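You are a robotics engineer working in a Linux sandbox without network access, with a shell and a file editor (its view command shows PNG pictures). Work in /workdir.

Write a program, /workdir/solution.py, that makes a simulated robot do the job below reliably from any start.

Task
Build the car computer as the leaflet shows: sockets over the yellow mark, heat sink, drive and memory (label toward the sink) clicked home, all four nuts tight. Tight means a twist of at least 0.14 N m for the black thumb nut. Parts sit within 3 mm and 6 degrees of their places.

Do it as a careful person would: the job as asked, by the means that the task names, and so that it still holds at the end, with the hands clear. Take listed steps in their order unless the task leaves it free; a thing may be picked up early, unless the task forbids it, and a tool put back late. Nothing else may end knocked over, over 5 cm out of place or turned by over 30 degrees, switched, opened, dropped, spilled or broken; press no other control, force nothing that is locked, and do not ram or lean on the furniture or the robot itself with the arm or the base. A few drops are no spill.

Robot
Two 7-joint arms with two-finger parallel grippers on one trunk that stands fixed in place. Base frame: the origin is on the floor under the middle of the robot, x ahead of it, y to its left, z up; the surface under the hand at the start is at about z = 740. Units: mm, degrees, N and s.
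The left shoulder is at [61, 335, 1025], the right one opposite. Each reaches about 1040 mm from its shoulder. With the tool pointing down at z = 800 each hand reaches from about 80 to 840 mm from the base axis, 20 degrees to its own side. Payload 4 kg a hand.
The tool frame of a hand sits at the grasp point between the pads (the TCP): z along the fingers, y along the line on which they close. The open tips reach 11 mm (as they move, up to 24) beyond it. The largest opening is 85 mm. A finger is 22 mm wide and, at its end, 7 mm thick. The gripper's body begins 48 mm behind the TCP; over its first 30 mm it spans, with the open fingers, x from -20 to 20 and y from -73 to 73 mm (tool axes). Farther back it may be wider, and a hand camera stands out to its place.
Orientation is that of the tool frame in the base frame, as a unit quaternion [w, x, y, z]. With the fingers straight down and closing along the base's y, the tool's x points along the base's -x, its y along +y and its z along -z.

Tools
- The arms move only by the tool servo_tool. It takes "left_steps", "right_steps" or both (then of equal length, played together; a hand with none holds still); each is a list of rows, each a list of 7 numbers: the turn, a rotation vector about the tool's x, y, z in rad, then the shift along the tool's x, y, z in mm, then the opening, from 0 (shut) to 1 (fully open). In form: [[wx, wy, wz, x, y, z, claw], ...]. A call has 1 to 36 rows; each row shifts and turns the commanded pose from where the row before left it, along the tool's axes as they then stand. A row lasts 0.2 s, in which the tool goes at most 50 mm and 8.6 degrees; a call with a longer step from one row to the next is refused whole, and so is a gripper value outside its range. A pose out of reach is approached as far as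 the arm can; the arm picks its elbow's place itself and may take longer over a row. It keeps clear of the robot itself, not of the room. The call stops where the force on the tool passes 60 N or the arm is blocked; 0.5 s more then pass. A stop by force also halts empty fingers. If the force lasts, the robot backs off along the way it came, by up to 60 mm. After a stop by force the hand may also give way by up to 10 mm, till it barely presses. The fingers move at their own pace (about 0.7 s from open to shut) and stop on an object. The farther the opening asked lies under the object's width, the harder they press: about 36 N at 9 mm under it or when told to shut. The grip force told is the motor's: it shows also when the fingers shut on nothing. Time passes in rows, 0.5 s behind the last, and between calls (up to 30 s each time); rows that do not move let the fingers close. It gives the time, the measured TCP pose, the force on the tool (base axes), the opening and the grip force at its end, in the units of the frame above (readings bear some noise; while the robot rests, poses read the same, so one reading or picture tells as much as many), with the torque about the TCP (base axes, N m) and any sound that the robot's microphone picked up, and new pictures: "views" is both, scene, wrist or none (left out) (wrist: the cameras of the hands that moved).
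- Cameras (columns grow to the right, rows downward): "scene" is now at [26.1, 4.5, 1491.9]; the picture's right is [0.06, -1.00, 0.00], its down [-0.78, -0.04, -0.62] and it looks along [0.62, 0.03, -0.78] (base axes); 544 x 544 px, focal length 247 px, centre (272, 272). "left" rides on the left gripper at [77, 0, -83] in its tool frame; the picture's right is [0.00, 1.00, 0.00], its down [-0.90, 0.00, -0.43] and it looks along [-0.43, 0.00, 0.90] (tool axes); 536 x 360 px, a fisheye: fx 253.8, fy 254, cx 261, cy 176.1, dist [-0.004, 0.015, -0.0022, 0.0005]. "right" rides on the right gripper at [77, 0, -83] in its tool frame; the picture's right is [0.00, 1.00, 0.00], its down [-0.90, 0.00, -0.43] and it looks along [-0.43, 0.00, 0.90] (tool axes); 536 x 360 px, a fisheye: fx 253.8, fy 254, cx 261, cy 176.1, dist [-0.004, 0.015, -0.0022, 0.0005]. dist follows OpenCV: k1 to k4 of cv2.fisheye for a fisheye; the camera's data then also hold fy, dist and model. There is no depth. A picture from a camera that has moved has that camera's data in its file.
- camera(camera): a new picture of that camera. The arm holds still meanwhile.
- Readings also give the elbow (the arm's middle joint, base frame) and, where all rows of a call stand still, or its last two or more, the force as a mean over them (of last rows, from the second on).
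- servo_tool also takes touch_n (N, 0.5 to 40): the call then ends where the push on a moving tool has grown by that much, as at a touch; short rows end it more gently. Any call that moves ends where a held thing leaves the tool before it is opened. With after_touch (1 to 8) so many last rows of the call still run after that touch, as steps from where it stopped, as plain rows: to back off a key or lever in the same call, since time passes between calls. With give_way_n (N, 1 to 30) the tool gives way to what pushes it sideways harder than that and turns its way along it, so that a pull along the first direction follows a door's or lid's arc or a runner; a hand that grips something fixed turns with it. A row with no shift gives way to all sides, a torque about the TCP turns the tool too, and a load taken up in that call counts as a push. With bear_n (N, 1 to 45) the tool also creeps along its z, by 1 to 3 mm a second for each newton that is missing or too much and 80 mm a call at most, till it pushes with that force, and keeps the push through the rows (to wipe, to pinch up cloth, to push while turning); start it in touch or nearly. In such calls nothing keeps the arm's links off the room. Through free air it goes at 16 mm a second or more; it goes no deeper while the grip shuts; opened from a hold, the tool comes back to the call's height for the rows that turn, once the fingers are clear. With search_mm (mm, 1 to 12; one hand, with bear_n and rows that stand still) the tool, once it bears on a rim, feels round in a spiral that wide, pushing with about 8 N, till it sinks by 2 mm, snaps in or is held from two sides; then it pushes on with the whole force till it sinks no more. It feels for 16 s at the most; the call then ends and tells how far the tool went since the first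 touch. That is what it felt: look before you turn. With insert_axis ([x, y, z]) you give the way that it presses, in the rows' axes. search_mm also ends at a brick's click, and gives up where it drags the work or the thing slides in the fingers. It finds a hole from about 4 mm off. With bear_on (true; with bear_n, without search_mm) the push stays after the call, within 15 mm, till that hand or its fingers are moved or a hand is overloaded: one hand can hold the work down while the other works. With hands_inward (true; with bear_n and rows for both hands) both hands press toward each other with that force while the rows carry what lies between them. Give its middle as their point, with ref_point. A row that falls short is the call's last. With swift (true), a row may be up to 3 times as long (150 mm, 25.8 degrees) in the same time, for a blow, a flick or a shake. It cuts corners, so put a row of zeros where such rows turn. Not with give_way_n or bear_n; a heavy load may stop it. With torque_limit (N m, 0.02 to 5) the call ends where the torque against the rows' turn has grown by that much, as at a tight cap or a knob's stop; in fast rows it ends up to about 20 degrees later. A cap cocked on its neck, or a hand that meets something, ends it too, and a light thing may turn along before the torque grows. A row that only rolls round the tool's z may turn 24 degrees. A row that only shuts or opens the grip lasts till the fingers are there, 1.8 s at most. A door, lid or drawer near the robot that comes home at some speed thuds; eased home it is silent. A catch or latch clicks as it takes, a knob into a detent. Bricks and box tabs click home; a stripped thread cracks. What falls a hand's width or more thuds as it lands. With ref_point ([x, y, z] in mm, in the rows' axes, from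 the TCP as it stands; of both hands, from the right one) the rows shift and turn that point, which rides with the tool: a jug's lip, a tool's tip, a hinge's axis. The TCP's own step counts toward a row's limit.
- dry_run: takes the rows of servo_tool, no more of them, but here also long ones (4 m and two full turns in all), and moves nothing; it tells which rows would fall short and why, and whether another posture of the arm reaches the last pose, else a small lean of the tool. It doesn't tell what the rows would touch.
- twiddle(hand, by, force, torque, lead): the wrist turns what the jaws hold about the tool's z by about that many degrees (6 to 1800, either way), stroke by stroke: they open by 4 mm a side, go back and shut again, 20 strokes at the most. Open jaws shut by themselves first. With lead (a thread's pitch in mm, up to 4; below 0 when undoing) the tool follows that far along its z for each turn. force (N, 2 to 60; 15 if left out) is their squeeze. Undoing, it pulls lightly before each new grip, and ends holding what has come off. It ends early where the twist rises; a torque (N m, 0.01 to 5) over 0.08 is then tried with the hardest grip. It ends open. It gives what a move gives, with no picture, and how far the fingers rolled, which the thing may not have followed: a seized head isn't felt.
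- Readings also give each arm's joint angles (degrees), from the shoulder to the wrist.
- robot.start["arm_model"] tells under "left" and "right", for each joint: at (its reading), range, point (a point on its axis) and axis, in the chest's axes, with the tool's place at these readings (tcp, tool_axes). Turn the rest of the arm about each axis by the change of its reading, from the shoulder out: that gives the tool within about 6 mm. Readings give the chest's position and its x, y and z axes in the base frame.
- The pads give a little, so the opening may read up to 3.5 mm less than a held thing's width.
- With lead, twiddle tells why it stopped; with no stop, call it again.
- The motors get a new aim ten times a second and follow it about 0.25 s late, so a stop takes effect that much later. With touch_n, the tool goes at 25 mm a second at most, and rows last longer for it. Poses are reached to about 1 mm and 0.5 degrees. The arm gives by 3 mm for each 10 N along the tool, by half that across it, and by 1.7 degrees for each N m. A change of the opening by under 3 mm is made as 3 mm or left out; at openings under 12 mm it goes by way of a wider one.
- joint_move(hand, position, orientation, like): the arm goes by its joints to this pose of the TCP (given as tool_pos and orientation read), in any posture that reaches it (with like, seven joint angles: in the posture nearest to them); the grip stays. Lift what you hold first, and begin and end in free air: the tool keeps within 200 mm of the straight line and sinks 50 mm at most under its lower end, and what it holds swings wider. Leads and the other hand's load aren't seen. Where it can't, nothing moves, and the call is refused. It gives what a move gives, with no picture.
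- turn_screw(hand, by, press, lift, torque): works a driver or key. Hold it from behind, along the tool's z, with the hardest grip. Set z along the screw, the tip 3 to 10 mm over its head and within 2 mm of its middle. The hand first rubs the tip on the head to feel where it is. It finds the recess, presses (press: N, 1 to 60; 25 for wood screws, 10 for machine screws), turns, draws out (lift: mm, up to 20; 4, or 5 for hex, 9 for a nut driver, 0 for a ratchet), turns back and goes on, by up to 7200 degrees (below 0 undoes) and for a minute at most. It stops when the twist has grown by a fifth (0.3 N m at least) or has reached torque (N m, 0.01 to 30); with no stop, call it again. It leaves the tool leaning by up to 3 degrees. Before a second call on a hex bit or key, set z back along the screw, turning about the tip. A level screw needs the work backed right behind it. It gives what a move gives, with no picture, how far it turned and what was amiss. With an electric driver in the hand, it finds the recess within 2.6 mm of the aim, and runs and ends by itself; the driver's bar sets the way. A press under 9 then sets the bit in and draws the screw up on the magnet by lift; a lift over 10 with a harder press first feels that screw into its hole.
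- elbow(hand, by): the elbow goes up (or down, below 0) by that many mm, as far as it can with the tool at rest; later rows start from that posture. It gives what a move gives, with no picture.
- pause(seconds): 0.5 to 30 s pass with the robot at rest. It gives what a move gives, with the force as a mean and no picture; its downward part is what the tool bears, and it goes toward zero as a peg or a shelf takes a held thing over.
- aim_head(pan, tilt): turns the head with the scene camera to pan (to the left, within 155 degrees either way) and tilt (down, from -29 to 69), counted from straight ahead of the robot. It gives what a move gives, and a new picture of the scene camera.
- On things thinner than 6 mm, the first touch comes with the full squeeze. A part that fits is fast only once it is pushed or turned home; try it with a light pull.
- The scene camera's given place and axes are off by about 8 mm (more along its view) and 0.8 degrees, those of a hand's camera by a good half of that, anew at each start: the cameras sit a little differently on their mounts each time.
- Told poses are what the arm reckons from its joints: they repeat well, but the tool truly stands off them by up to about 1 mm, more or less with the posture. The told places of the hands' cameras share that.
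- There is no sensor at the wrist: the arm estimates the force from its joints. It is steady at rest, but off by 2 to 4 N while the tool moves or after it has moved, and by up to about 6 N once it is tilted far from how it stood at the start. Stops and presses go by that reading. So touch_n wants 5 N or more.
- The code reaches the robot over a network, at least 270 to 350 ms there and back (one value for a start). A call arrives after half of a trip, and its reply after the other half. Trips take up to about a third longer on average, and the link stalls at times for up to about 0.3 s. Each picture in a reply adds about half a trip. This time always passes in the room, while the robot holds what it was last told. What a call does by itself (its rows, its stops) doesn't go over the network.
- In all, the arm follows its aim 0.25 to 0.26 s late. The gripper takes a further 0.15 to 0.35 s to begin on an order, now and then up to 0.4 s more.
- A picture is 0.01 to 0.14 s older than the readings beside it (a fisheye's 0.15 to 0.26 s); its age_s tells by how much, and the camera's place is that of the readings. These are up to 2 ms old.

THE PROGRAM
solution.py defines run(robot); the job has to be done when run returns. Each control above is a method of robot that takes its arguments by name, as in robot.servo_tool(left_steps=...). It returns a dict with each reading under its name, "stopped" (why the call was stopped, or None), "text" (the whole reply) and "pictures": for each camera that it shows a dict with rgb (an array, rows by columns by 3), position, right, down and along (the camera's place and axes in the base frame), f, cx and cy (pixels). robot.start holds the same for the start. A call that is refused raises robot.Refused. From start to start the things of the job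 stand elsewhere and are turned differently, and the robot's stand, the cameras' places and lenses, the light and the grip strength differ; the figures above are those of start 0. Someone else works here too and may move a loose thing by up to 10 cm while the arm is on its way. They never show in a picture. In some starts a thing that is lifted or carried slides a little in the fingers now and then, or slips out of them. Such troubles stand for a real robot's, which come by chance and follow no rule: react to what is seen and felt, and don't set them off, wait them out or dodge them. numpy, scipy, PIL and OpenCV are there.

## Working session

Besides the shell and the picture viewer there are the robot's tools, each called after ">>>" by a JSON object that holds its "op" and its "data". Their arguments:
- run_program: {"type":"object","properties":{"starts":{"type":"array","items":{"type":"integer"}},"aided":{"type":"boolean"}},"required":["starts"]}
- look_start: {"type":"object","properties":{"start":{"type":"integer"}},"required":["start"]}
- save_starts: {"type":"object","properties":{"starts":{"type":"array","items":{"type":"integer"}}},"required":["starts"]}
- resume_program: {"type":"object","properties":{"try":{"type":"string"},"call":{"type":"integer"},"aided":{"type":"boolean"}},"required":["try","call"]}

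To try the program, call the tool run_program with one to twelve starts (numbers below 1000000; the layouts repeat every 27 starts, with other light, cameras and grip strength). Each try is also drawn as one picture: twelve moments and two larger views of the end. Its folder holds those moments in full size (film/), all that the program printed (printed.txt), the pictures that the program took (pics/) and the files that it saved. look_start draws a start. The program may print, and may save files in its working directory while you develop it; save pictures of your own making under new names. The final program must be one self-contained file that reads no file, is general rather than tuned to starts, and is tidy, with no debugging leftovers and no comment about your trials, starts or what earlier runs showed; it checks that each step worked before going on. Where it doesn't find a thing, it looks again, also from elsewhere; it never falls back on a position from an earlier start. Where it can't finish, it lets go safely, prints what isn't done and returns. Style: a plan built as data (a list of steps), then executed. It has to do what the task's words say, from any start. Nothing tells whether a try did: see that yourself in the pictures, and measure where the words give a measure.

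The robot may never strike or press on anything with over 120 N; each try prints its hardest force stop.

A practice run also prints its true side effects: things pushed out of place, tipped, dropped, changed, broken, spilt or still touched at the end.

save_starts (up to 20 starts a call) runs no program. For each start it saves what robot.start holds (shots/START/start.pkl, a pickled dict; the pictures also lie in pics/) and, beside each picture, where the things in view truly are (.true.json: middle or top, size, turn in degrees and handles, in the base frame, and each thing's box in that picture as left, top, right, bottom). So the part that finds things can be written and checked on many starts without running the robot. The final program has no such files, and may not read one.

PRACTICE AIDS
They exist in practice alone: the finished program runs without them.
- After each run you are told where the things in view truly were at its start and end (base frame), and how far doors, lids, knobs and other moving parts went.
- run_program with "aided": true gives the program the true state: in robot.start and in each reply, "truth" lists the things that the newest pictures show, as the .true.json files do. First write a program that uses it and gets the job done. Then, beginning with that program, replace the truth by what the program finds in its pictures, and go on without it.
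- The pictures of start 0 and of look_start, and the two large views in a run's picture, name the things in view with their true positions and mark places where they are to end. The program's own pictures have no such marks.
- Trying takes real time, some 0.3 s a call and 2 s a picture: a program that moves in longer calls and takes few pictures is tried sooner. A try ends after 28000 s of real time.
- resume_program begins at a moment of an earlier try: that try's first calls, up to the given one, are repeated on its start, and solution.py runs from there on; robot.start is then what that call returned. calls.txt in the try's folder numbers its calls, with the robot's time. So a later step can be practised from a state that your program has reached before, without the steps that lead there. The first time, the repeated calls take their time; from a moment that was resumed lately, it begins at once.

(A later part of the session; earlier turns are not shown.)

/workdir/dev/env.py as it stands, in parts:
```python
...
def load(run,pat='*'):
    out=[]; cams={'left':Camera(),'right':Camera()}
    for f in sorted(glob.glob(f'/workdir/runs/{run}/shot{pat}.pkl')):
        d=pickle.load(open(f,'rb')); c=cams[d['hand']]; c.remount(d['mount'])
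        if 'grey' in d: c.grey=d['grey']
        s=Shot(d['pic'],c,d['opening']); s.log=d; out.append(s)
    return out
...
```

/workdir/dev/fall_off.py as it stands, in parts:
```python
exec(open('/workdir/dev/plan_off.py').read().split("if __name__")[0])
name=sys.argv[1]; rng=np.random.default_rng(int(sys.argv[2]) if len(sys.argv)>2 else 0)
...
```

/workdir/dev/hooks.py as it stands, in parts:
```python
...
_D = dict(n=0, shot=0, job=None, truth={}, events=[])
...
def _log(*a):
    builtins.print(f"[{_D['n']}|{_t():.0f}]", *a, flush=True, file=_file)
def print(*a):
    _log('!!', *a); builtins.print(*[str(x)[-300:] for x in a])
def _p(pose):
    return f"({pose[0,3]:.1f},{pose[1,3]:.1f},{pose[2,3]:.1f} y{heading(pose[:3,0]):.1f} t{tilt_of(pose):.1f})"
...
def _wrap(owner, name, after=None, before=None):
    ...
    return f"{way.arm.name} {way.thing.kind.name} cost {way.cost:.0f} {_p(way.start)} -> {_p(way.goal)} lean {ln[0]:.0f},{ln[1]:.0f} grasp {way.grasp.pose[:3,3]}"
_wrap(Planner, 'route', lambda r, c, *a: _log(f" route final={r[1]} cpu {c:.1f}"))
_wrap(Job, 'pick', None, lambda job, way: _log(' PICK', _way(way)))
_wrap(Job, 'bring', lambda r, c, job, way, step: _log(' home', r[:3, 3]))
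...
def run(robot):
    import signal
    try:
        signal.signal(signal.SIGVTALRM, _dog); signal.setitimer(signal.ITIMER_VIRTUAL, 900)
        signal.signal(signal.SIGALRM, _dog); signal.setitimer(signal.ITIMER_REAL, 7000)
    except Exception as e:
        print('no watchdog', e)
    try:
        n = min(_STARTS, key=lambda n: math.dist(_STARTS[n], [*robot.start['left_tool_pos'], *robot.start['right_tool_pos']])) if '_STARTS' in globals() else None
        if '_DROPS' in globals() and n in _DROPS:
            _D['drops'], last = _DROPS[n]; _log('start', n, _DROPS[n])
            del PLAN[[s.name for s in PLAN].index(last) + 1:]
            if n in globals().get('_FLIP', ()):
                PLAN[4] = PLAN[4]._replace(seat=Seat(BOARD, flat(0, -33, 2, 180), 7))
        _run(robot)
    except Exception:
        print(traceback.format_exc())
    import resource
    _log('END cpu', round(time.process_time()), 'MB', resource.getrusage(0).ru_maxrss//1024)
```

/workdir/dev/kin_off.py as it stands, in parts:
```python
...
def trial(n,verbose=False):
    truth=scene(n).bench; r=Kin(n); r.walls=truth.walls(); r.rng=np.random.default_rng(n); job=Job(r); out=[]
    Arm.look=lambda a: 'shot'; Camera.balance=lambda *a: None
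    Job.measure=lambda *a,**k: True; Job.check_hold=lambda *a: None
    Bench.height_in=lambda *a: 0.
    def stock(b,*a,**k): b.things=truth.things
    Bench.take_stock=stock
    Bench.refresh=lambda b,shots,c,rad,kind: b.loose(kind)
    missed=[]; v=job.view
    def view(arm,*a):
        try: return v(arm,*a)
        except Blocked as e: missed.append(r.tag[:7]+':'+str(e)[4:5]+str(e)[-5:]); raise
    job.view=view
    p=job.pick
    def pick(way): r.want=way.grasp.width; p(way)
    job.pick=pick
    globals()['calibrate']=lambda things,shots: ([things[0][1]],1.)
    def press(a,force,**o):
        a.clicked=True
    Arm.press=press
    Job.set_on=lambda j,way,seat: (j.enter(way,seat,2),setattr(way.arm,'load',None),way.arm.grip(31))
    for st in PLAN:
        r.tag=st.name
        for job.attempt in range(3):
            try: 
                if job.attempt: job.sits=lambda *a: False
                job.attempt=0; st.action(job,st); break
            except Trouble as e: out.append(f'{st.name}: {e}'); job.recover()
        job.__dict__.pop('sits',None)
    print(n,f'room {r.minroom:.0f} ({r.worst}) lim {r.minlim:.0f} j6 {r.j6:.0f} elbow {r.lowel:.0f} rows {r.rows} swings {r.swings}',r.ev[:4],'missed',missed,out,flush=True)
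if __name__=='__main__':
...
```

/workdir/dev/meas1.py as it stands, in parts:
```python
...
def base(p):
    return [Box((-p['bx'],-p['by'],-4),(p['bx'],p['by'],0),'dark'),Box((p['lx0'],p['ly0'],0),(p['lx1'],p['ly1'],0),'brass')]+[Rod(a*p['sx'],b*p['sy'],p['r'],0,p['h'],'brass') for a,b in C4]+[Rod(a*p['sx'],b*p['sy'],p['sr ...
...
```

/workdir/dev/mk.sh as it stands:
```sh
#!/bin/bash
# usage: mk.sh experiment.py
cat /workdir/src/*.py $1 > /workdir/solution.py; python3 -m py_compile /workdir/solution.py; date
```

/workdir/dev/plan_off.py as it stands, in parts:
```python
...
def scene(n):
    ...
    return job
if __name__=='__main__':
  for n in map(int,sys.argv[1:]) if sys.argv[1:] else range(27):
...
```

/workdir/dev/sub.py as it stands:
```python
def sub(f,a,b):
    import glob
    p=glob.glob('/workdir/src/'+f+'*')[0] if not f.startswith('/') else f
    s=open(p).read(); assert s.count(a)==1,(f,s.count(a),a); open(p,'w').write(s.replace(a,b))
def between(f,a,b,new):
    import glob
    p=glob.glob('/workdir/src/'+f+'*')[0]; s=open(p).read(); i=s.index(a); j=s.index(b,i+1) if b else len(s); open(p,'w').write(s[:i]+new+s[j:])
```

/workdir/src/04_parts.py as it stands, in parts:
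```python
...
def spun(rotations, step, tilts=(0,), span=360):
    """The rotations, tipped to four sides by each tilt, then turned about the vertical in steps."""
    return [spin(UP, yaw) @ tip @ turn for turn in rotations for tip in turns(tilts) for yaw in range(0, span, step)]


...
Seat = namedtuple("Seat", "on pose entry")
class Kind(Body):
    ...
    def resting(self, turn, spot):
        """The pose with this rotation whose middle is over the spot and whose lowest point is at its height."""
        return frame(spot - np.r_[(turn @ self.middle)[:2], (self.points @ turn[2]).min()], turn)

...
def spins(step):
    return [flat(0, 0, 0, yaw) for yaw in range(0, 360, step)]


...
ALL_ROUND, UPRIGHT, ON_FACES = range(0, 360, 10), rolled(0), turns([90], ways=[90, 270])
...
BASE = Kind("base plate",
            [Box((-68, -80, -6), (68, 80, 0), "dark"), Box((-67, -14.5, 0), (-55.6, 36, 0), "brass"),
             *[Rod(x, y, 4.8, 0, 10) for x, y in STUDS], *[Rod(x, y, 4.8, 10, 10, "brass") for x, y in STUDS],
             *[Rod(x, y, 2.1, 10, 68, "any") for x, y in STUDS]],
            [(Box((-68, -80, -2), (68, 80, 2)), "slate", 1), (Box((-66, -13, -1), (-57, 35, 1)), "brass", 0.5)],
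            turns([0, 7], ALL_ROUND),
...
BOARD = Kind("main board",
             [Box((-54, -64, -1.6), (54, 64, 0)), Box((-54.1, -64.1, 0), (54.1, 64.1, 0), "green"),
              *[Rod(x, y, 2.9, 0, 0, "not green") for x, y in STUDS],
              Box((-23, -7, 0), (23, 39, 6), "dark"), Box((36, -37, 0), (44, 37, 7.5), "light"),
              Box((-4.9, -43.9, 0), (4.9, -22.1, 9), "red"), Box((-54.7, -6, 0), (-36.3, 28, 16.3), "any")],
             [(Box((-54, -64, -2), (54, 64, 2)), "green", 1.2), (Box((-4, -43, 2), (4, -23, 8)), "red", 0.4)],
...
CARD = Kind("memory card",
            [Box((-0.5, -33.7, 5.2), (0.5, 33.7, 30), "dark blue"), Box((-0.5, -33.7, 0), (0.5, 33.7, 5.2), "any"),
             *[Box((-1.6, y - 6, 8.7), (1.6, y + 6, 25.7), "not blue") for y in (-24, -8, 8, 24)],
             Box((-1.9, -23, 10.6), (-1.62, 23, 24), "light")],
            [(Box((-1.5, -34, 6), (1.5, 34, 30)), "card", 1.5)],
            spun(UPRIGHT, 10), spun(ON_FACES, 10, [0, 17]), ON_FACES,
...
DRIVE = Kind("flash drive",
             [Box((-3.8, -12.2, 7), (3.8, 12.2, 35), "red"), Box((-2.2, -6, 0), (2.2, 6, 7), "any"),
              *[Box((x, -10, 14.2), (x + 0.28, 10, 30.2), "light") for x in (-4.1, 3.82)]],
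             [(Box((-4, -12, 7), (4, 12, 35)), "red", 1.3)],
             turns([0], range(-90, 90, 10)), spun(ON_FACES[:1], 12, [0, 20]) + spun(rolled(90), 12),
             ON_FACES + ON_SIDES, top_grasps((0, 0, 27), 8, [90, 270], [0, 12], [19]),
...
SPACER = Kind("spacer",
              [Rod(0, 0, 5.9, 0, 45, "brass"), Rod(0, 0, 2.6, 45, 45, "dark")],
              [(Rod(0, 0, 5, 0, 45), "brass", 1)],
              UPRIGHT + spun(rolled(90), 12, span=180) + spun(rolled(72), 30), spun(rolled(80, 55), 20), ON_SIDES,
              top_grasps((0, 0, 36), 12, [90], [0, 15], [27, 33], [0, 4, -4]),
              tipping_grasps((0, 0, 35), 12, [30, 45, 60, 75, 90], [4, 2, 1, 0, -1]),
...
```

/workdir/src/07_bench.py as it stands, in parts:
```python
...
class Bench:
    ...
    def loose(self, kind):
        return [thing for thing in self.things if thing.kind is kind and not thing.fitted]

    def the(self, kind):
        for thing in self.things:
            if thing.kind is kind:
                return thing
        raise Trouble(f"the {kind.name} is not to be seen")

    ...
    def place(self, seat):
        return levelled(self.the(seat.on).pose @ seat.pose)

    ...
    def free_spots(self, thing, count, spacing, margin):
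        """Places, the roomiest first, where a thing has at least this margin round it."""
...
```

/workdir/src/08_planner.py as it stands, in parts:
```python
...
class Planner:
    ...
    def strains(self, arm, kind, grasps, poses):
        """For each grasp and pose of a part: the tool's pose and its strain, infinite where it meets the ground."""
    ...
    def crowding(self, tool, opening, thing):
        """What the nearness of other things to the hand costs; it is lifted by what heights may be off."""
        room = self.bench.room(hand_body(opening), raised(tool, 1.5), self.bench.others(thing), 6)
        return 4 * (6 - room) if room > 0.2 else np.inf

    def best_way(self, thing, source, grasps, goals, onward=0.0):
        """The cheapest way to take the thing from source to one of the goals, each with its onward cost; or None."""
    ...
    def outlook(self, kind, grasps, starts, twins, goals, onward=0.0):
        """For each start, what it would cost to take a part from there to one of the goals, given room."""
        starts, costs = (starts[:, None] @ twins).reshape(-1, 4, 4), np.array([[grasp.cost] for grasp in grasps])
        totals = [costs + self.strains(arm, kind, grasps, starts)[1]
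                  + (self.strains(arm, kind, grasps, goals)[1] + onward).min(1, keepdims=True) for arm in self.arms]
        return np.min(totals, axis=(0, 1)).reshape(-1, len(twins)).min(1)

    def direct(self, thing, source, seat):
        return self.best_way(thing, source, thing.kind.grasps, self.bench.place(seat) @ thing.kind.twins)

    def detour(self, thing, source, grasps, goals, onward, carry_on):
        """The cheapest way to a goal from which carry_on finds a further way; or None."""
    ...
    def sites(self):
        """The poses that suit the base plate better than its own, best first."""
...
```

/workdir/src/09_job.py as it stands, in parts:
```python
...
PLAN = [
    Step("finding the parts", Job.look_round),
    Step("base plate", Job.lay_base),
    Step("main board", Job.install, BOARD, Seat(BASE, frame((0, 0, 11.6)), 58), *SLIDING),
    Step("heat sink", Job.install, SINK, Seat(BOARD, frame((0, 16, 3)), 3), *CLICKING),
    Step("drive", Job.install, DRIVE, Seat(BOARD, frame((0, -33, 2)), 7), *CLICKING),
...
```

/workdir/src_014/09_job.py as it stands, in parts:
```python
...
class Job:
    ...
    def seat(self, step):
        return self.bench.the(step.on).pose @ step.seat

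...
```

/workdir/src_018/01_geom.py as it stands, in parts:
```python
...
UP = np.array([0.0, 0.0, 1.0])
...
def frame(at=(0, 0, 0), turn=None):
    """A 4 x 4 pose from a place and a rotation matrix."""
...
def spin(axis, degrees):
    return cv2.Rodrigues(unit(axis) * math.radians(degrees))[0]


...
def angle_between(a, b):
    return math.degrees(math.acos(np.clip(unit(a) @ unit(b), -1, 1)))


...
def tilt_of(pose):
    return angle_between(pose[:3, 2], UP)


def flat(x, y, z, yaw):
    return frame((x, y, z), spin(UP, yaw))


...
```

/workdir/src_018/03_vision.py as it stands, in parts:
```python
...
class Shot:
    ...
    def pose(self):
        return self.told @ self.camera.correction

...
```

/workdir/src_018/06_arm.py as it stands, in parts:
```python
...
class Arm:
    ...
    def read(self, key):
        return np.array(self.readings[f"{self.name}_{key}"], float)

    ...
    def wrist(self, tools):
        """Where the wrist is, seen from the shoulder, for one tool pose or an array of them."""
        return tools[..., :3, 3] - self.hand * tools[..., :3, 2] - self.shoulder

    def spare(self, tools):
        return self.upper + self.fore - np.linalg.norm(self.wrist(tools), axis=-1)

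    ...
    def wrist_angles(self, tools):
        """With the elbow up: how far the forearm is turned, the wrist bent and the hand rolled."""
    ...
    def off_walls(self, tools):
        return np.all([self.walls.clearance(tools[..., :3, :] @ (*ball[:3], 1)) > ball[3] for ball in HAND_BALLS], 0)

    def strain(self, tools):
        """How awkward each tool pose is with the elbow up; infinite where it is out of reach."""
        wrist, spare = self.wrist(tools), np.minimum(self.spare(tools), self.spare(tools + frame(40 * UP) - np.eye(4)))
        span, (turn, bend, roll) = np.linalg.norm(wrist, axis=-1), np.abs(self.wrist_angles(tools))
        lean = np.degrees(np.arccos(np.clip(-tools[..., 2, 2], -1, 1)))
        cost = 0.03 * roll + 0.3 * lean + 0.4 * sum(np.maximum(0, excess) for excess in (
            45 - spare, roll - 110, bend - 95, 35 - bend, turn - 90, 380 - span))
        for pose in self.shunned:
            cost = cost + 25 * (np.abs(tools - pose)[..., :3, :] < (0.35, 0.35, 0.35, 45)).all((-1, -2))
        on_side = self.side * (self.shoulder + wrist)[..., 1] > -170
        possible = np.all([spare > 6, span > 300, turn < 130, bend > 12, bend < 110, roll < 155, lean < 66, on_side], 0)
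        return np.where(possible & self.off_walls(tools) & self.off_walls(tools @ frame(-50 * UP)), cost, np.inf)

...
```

```bash
cd /workdir && cat > /tmp/v.py <<'E'
exec(open('/workdir/dev/plan_off.py').read().split("if __name__")[0])
K=CARD; st=[s for s in PLAN if s.kind is K][0]
for n in (24,):
    job=scene(n); B=job.bench; P=job.planner; base=B.the(BASE); base.fitted=True
    for s in PLAN[2:PLAN.index(st)]:
        t=B.loose(s.kind)[0]; t.pose=B.place(s.seat); t.fitted=True
    th=B.loose(K)[0]; up=B.place(K.holder)@spins(180)
    print([s.round() for s in B.free_spots(th,5,70,15)])
    for x in range(680,220,-40):
        o=f'{x}: '
        for y in range(300,-300,-50):
            L=np.array([K.resting(t,np.array([x,y,740.])) for t in spun(K.sides[:1],10)])
            c=P.outlook(K,K.tipping,L,K.twins,up); o+=f"{c.min():4.0f}/{np.isfinite(c).sum():2d} "
        print(o)
    for sp in B.free_spots(th,5,70,15):
        L=np.array([K.resting(t,sp) for t in spun(K.sides[:1],30)]); c=P.outlook(K,K.tipping,L,K.twins,up); print(sp.round(),c.round())
        tools,strain=P.strains(job.arms[0],K,K.tipping,L)
        print([ (round(angle_between(-UP,tools[g,l][:3,2])),round(strain[g,l]),P.crowding(tools[g,l],80,th)) for g,l in np.argwhere(np.isfinite(strain)) if 50<angle_between(-UP,tools[g,l][:3,2])<70])
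E
python3 /tmp/v.py
```

```text
[array([408., 102., 740.]), array([408., 172., 740.]), array([338.,  22., 740.]), array([408., -88., 740.]), array([408., 242., 740.])]
680:   45/11   44/11   45/12   43/11   43/12   42/11   41/11   40/ 9   42/ 8   41/ 8   39/ 7   39/ 6 
640:   47/12   47/12   45/12   46/12   44/11   43/10   43/10   44/ 8   43/ 8   41/ 7   38/ 6   40/ 7 
600:   49/12   49/12   48/12   48/12   46/12   47/10   46/10   44/ 7   43/ 8   41/ 8   42/ 7   40/ 7 
560:   51/12   51/12   51/12   49/12   49/12   48/ 9   46/ 9   45/ 7   43/ 8   44/ 7   42/ 7   39/ 7 
520:   53/10   53/10   52/11   52/11   50/11   49/ 9   48/ 9   46/ 8   44/ 8   44/ 7   42/ 8   43/ 7 
480:  inf/ 0   70/ 2   54/ 7   54/ 9   53/12   51/ 8   50/ 7   47/ 7   47/ 7   44/ 7   43/ 7   42/ 7 
440:  inf/ 0  inf/ 0  inf/ 0  inf/ 0   54/ 8   53/ 7   51/ 7   49/ 7   47/ 7   45/ 7   45/ 6   42/ 7 
400:  inf/ 0  inf/ 0  inf/ 0  inf/ 0  inf/ 0   54/ 4   52/ 7   51/ 7   48/ 6   47/ 7   45/ 7   45/ 6 
360:  inf/ 0  inf/ 0  inf/ 0  inf/ 0  inf/ 0  inf/ 0   54/ 4   52/ 6   50/ 7   48/ 7   45/ 7   44/ 6 
320:  inf/ 0  inf/ 0  inf/ 0  inf/ 0  inf/ 0  inf/ 0  inf/ 0   53/ 6   51/ 6   48/ 7   47/ 7   44/ 7 
280:  inf/ 0  inf/ 0  inf/ 0  inf/ 0  inf/ 0  inf/ 0  inf/ 0   54/ 4   52/ 6   50/ 7   47/ 6   46/ 6 
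240:  inf/ 0  inf/ 0  inf/ 0  inf/ 0  inf/ 0  inf/ 0  inf/ 0  inf/ 0   53/ 5   50/ 6   48/ 6   45/ 6 
[408. 102. 740.] [inf inf inf inf inf inf inf inf inf inf inf inf]
[]
[408. 172. 740.] [inf inf inf inf inf inf inf inf inf inf inf inf]
[]
[338.  22. 740.] [inf inf inf inf inf inf inf inf inf inf inf inf]
[]
[408. -88. 740.] [inf 49. 54. inf inf inf inf inf inf inf inf inf]
[(62, 35, inf), (62, 41, inf), (54, 32, inf), (54, 36, inf)]
[408. 242. 740.] [inf inf inf inf inf inf inf inf inf inf inf inf]
[]
```

```bash
cd /workdir && cat > /tmp/ed.py <<'E'
exec(open('/workdir/dev/sub.py').read())
between('08','    def route(self','    def way_out','''    def stopover(self, thing, seat, spots):
        """A way to set the thing upright, or else on its side, from where it can be taken on; or None."""
        kind = thing.kind
        upright, lying = (np.array([kind.resting(turn, spot) for spot in spots for turn in spun(rotations, 30)])
                          for rotations in (UPRIGHT, kind.sides))
        if kind.holder:
            upright = self.bench.place(kind.holder) @ spins(180)
        last = self.outlook(kind, kind.grasps, upright, kind.twins, self.bench.place(seat) @ kind.twins) / 2

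        def set_upright(source):
            return self.detour(thing, source, [*kind.grasps, *kind.tipping], upright, last,
                               lambda goal: self.direct(thing, goal, seat))

        way = set_upright(thing.pose)
        if way or not len(lying):
            return way
        onward = self.outlook(kind, kind.tipping, lying, kind.twins[abs(kind.twins[:, 0, 0]) > 0.999], upright, last)
        return self.detour(thing, thing.pose, kind.tipping, lying, onward, set_upright)

    def route(self, thing, seat):
        """The thing's next move, if there is one, and whether it ends at the seat."""
        way = self.direct(thing, thing.pose, seat)
        if way:
            return way, True
        spots = self.bench.free_spots(thing, 20, 70, 15)
        ways = (self.stopover(thing, seat, spots[k:k + 5]) for k in range(0, len(spots), 5))
        return next(filter(None, ways), None), False

''')
E
python3 /tmp/ed.py; cat > /tmp/v.py <<'E'
exec(open('/workdir/dev/plan_off.py').read().split("if __name__")[0])
K=globals()[sys.argv[1]]; st=[s for s in PLAN if s.kind is K][0]; out=[]
for n in range(27):
    job=scene(n); B=job.bench; P=job.planner; base=B.the(BASE)
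    way=next(filter(None,(P.best_way(base,base.pose,BASE.grasps,[s]) for s in itertools.islice(P.sites(),25))),None)
    if way: base.pose=way.goal
    base.fitted=True
    for s in PLAN[2:PLAN.index(st)]:
        t=B.loose(s.kind)[0]; t.pose=B.place(s.seat); t.fitted=True
    th=B.loose(K)[0]; o=f"{n}:"
    sp=B.free_spots(th,1,70,15)[0]
    for face in ON_FACES:
        r=''
        for yaw in range(0,360,120):
            th.pose=K.resting(spin(UP,yaw)@face,sp); way,fin=P.route(th,st.seat); r+='-' if not way else 'H' if tilt_of(way.goal)<5 else 't'
        o+=r
    out.append(o)
print(*out)
E
python3 /tmp/v.py CARD & python3 /tmp/v.py DRIVE; wait
```

```text
0:tttttH 1:tttttH 2:tttttt 3:tttttt 4:tHHHHt 5:tttttt 6:tttttt 7:tttttt 8:tttttt 9:tttttt 10:------ 11:------ 12:tttttt 13:tttttH 14:------ 15:tttttt 16:tttttt 17:------ 18:tttttt 19:tttttt 20:tttttt 21:tttttt 22:------ 23:tHHHHH 24:tttttt 25:tHtHHH 26:------
0:tttttH 1:------ 2:ttHttH 3:ttHttH 4:ttHtHH 5:ttHttH 6:ttHttH 7:ttHttH 8:ttHttH 9:ttHttH 10:tttttH 11:tttttH 12:ttHttH 13:tttttH 14:tttttH 15:ttHttH 16:tttttH 17:tttttH 18:tttttH 19:ttHttH 20:tttttH 21:ttHttH 22:tttttH 23:tttHtt 24:ttHttH 25:tttHHH 26:tttttH
```

```bash
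cd /workdir && cat > /tmp/v.py <<'E'
exec(open('/workdir/dev/plan_off.py').read().split("if __name__")[0])
for K,n in ((CARD,10),(CARD,11),(CARD,14),(CARD,17),(CARD,22),(CARD,26),(DRIVE,1)):
    st=[s for s in PLAN if s.kind is K][0]
    job=scene(n); B=job.bench; P=job.planner; base=B.the(BASE)
    way=next(filter(None,(P.best_way(base,base.pose,BASE.grasps,[s]) for s in itertools.islice(P.sites(),25))),None)
    if way: base.pose=way.goal
    base.fitted=True
    for s in PLAN[2:PLAN.index(st)]:
        t=B.loose(s.kind)[0]; t.pose=B.place(s.seat); t.fitted=True
    th=B.loose(K)[0]; up=B.place(K.holder)@spins(180); print(n,base.pose[:3,3].round(),up[0][:3,3].round(), [bool(P.direct(th,u,st.seat)) for u in up], P.outlook(K,K.grasps,up,K.twins,B.place(st.seat)@K.twins).round())
    for a in job.arms:
        tools,strain=P.strains(a,K,K.tipping,up)
        print('  ',a.name,[(round(angle_between(-UP,tools[g,l][:3,2])),round(strain[g,l]),P.crowding(tools[g,l],K.tipping[g].width+9,th)) for g,l in np.argwhere(np.isfinite(strain)) if K.tipping[g].width>10], a.spare(tools[:2].reshape(-1,4,4)).round())
E
python3 /tmp/v.py
```

```text
10 [638.  12. 758.] [668. 267. 753.] [True, True] [12. 13.]
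   left [] [-38. 283. -75. 322.]
   right [] [-244.  -16. -274.    7.]
11 [638.   2. 758.] [618. 217. 753.] [True, True] [15. 15.]
   left [] [  4. 320. -32. 357.]
   right [] [-174.   54. -204.   76.]
14 [620. -18. 758.] [620. 217. 753.] [True, True] [12. 13.]
   left [] [  2. 318. -34. 355.]
   right [] [-176.   53. -205.   75.]
17 [638.  12. 758.] [668. 267. 753.] [True, True] [13. 13.]
   left [] [-39. 282. -76. 320.]
   right [] [-244.  -16. -274.    7.]
22 [628. -18. 758.] [618. 217. 753.] [True, True] [15. 15.]
   left [] [  5. 321. -31. 358.]
   right [] [-170.   57. -200.   79.]
26 [638.   2. 758.] [618. 217. 753.] [True, True] [14. 15.]
   left [] [  5. 320. -32. 357.]
   right [] [-174.   54. -204.   76.]
1 [647.   8. 758.] [627. 183. 753.] [True, True] [ 9. 10.]
   left [] [-10. 303. -47. 340.]
   right [] [-158.   79. -189.  103.]
```

```bash
cd /workdir && (python3 dev/plan_off.py $(seq 0 13) > /tmp/p1a.txt & python3 dev/plan_off.py $(seq 14 26) > /tmp/p1b.txt; wait); sed -i 's/bend < 110, roll < 155, lean < 66/bend < 110, roll < 176, lean < 66/' src/06_arm.py; (python3 dev/plan_off.py $(seq 0 13) > /tmp/p2a.txt & python3 dev/plan_off.py $(seq 14 26) > /tmp/p2b.txt; wait); diff <(cat /tmp/p1[ab].txt | sed 's/ [0-9]*s$//') <(cat /tmp/p2[ab].txt| sed 's/ [0-9]*s$//'); python3 /tmp/v.py | grep left; python3 -c "
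import pickle;print(pickle.load(open('/workdir/shots/0/start.pkl','rb'))['arm_model']['left']['range'])"; grep -c FAIL /tmp/p2?.txt
```

```text
   left [] [-38. 283. -75. 322.]
   left [] [  4. 320. -32. 357.]
   left [] [  2. 318. -34. 355.]
   left [] [-39. 282. -76. 320.]
   left [] [  5. 321. -31. 358.]
   left [] [  5. 320. -32. 357.]
   left [] [-10. 303. -47. 340.]
[[-175.0, 175.0], [-126.0, 126.0], [-175.0, 175.0], [2.0, 145.0], [-175.0, 175.0], [-117.0, 117.0], [-175.0, 175.0]]
/tmp/p2a.txt:0
/tmp/p2b.txt:0
```

```bash
cd /workdir && sed -i 's/bend < 110, roll < 176, lean < 66/bend < 110, roll < 155, lean < 66/' src/06_arm.py; cat >> /tmp/v.py <<'E'
    a=job.arms[0]; tools,strain=P.strains(a,K,K.tipping,up)
    for g in range(len(K.tipping)):
        for l in range(2):
            t=tools[g,l]
            if angle_between(-UP,t[:3,2])<30 and K.tipping[g].width>10 and n in (11,1): print('    ',t[:3,2].round(1),'cam',t[:3,0].round(1),a.wrist_angles(t).round(),a.spare(t).round(),a.off_walls(t),a.off_walls(t@frame(-50*UP)),np.linalg.norm(a.wrist(t)).round())
E
python3 /tmp/v.py | grep cam
```

```text
     [-0.5  0.  -0.9] cam [-0.9  0.   0.5] [   5.  113. -170.] 4.0 True True 731.0
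     [ 0.5 -0.  -0.9] cam [ 0.9 -0.   0.5] [ 99.   8. 114.] 320.0 True True 416.0
     [ 0.5  0.  -0.9] cam [-0.9  0.  -0.5] [ 99.   8. -66.] 320.0 True True 416.0
     [-0.5  0.  -0.9] cam [ 0.9 -0.  -0.5] [  5. 113.  10.] 4.0 True True 731.0
     [ 0.5 -0.  -0.9] cam [ 0.9 -0.   0.5] [ 99.   8. 114.] 320.0 True True 416.0
     [-0.5  0.  -0.9] cam [-0.9  0.   0.5] [   5.  113. -170.] 4.0 True True 731.0
     [-0.5  0.  -0.9] cam [ 0.9 -0.  -0.5] [  5. 113.  10.] 4.0 True True 731.0
     [ 0.5 -0.  -0.9] cam [-0.9  0.  -0.5] [ 99.   8. -66.] 320.0 True True 416.0
     [-0.5  0.  -0.9] cam [-0.9  0.   0.5] [   6.  120. -166.] -10.0 True True 746.0
     [ 0.5 -0.  -0.9] cam [ 0.9 -0.   0.5] [76. 10. 94.] 303.0 True True 433.0
     [ 0.5  0.  -0.9] cam [-0.9  0.  -0.5] [ 76.  10. -86.] 303.0 True True 433.0
     [-0.5  0.  -0.9] cam [ 0.9 -0.  -0.5] [  6. 120.  14.] -10.0 True True 746.0
     [ 0.5 -0.  -0.9] cam [ 0.9 -0.   0.5] [76. 10. 94.] 303.0 True True 433.0
     [-0.5  0.  -0.9] cam [-0.9  0.   0.5] [   6.  120. -166.] -10.0 True True 746.0
     [-0.5  0.  -0.9] cam [ 0.9 -0.  -0.5] [  6. 120.  14.] -10.0 True True 746.0
     [ 0.5 -0.  -0.9] cam [-0.9  0.  -0.5] [ 76.  10. -86.] 303.0 True True 433.0
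```

```bash
cd /workdir && cp src/06_arm.py /tmp/06.bak && python3 - <<'E'
exec(open('/workdir/dev/sub.py').read())
sub('06','span > 300, turn < 130, bend > 12, bend < 110,','span > 300, turn < 130, bend < 110,')
E
cat > dev/kin_fall.py <<'E'
"""kin_off with one kind lying flat at a free spot when its step begins."""
src=open('/workdir/dev/kin_off.py').read().split("if __name__")[0]
src=src.replace("        r.tag=st.name\n","""        r.tag=st.name
        if st.kind is SPACER: break
        if st.kind is K:
            th=job.bench.loose(K)[0]; th.pose=K.resting(spin(UP,50*n)@ON_FACES[n%2],job.bench.free_spots(th,1,70,15)[0]); r.j6=99; r.minlim=999; r.swings=0
            pd=job.put_down
            def put(way): pd(way); way.thing.pose=way.goal; out.append(f"{way.cost:.0f}{r.q[way.arm.name].round()}")
            job.put_down=put
""")
exec(src)
K=globals()[sys.argv[1]]
for n in map(int,sys.argv[2:]): trial(n)
E
python3 dev/kin_fall.py CARD 10 11 14 7 & python3 dev/kin_fall.py CARD 17 22 26; python3 dev/kin_fall.py DRIVE 1; wait
```

```text
Traceback (most recent call last):
Traceback (most recent call last):
  File "/workdir/dev/kin_fall.py", line 11, in <module>
    exec(src)
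    ~~~~^^^^^
  File "<string>", line 2
    exec(open('/workdir/dev/plan_off.py').read().split("
                                                       ^
SyntaxError: unterminated string literal (detected at line 2)
  File "/workdir/dev/kin_fall.py", line 11, in <module>
    exec(src)
    ~~~~^^^^^
  File "<string>", line 2
    exec(open('/workdir/dev/plan_off.py').read().split("
                                                       ^
SyntaxError: unterminated string literal (detected at line 2)
Traceback (most recent call last):
  File "/workdir/dev/kin_fall.py", line 11, in <module>
    exec(src)
    ~~~~^^^^^
  File "<string>", line 2
    exec(open('/workdir/dev/plan_off.py').read().split("
                                                       ^
SyntaxError: unterminated string literal (detected at line 2)
```

```bash
cd /workdir && sed -i 's/read().split("if __name__")\[0\]/read().rsplit("if __name__",1)[0]/' dev/kin_fall.py; python3 dev/kin_fall.py CARD 10 11 14 7 & python3 dev/kin_fall.py CARD 17 22 26; python3 dev/kin_fall.py DRIVE 1; wait
```

```text
10 room 61 (finding the parts) lim 27 j6 10 elbow 1124 rows 1027 swings 1 [] missed [] ['92[ 30.  58. -30.  73.  31.  55.  -5.]', '87[ -0.  43. -13. 106.  73.  12. 103.]']
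17 room 56 (memory) lim 27 j6 3 elbow 1135 rows 997 swings 3 [] missed [] ['90[ 20.  55. -34.  85.  36.  52.  -6.]', '89[  9.  42.   2. 107.  33.   5. 139.]']
11 room 98 (finding the parts) lim 25 j6 -3 elbow 1079 rows 968 swings 1 [] missed [] ['87[ 23.  42. -23. 111.  28.  34. -34.]', '92[ 25.  39.  12. 115.  59.   0. 104.]']
22 room 162 (memory) lim 25 j6 -3 elbow 1121 rows 956 swings 1 [] missed [] ['90[39. 50. -7. 85.  7. 47. 11.]', '87[ 25.  39.  12. 115.  57.   0. 106.]']
14 room 107 (finding the parts) lim 26 j6 -6 elbow 1115 rows 1088 swings 3 [] missed [] ['88[ 28.  46. -27. 101.  29.  40. -41.]', '84[ 22.  39.   9. 114.  82.   2.  82.]']
26 room 104 (finding the parts) lim 25 j6 -4 elbow 1143 rows 1039 swings 3 [] missed [] ['93[ 26.  49. -22.  91.  23.  44.  62.]', '86[ 25.  39.  12. 115.  71.   0.  92.]']
1 room 177 (drive) lim 22 j6 29 elbow 1160 rows 1034 swings 0 [] missed [] ['101[ 31.  49. -10.  85.  11.  46. -16.]', '85[ -1.  43. -32. 110.  88.  30.  82.]']
7 room 62 (finding the parts) lim -5 j6 27 elbow 1109 rows 876 swings 2 [('memory', 'l', 6)] missed [] ['90[ 25.  47. -37. 109.  42.  39.  62.]', '86[  9.  78.  24.  25. -23. 115.   1.]']
```

```bash
cd /workdir && (python3 dev/plan_off.py $(seq 0 13) > /tmp/p2a.txt & python3 dev/plan_off.py $(seq 14 26) > /tmp/p2b.txt; wait); diff <(cat /tmp/p1[ab].txt | sed 's/ [0-9]*s$//') <(cat /tmp/p2[ab].txt| sed 's/ [0-9]*s$//')
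cat > dev/drops.py <<'E'
_DROPS = {
 0: ({'memory card': [(0.1, 0)], 'flash drive': [(0.5, 20)]}, 'memory'),
 16: ({'memory card': [(0.6, 15)], 'heat sink': [(0.5, 40)]}, 'memory'),
 11: ({'memory card': [(0.5, 0)], 'flash drive': [(0.9, 10)]}, 'memory'),
 7: ({'heat sink': [(0.3, 50)], 'memory card': [(0.85, 10)]}, 'memory'),
 24: ({'flash drive': [(0.4, 30)], 'memory card': [(0.3, 20)]}, 'memory'),
 12: ({'flash drive': [(0.25, 10)], 'memory card': [(0.2, 30)]}, 'memory'),
 1: ({'flash drive': [(0.5, 0)], 'memory card': [(0.97, 0)]}, 'memory'),
 23: ({'heat sink': [(0.5, 55)], 'memory card': [(0.5, 10)]}, 'memory'),
}
_FORCE_DRAG = (12, 24)
E
python3 - <<'E'
exec(open('/workdir/dev/sub.py').read())
sub('/workdir/dev/hooks.py',"""_wrap(Planner, 'route', lambda r, c, *a: _log(f" route final={r[1]} cpu {c:.1f}"))
""","""_route = Planner.route
def _forced(planner, thing, seat):
    if _D.get('force') is not None and thing.kind in planner.bench.upset and thing.kind not in _D['force'] and tilt_of(thing.pose) > 45:
        _D['force'].add(thing.kind); _log(' forced drag')
        return None, False
    return _route(planner, thing, seat)
Planner.route = _forced
_wrap(Planner, 'route', lambda r, c, *a: _log(f" route way={bool(r[0])} final={r[1]} cpu {c:.1f}"))
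_wrap(Planner, 'way_out', lambda r, c, p, th: _log(f" DRAG {r[0].name} cpu {c:.1f}", _p(r[1]), '->', _p(r[2])))
""")
sub('/workdir/dev/hooks.py',"""            if n in globals().get('_FLIP', ()):
                PLAN[4] = PLAN[4]._replace(seat=Seat(BOARD, flat(0, -33, 2, 180), 7))
""","""            if n in globals().get('_FORCE_DRAG', ()):
                _D['force'] = set()
""")
E
python3 dev/kin_off.py 7 3 & python3 dev/kin_off.py 1 20; wait; dev/mk.sh "dev/hooks.py dev/starts.py dev/drops.py"
```

```text
7 room 62 (finding the parts) lim 19 j6 27 elbow 1197 rows 1649 swings 1 [] missed [] []
1 room 150 (spacer 2) lim 3 j6 38 elbow 1111 rows 2170 swings 2 [] missed [] []
3 room 26 (spacer 4) lim 3 j6 25 elbow 1180 rows 1883 swings 9 [] missed [] []
20 room 25 (nut 4) lim 3 j6 27 elbow 1175 rows 1951 swings 8 [] missed [] []
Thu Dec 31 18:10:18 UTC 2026
```

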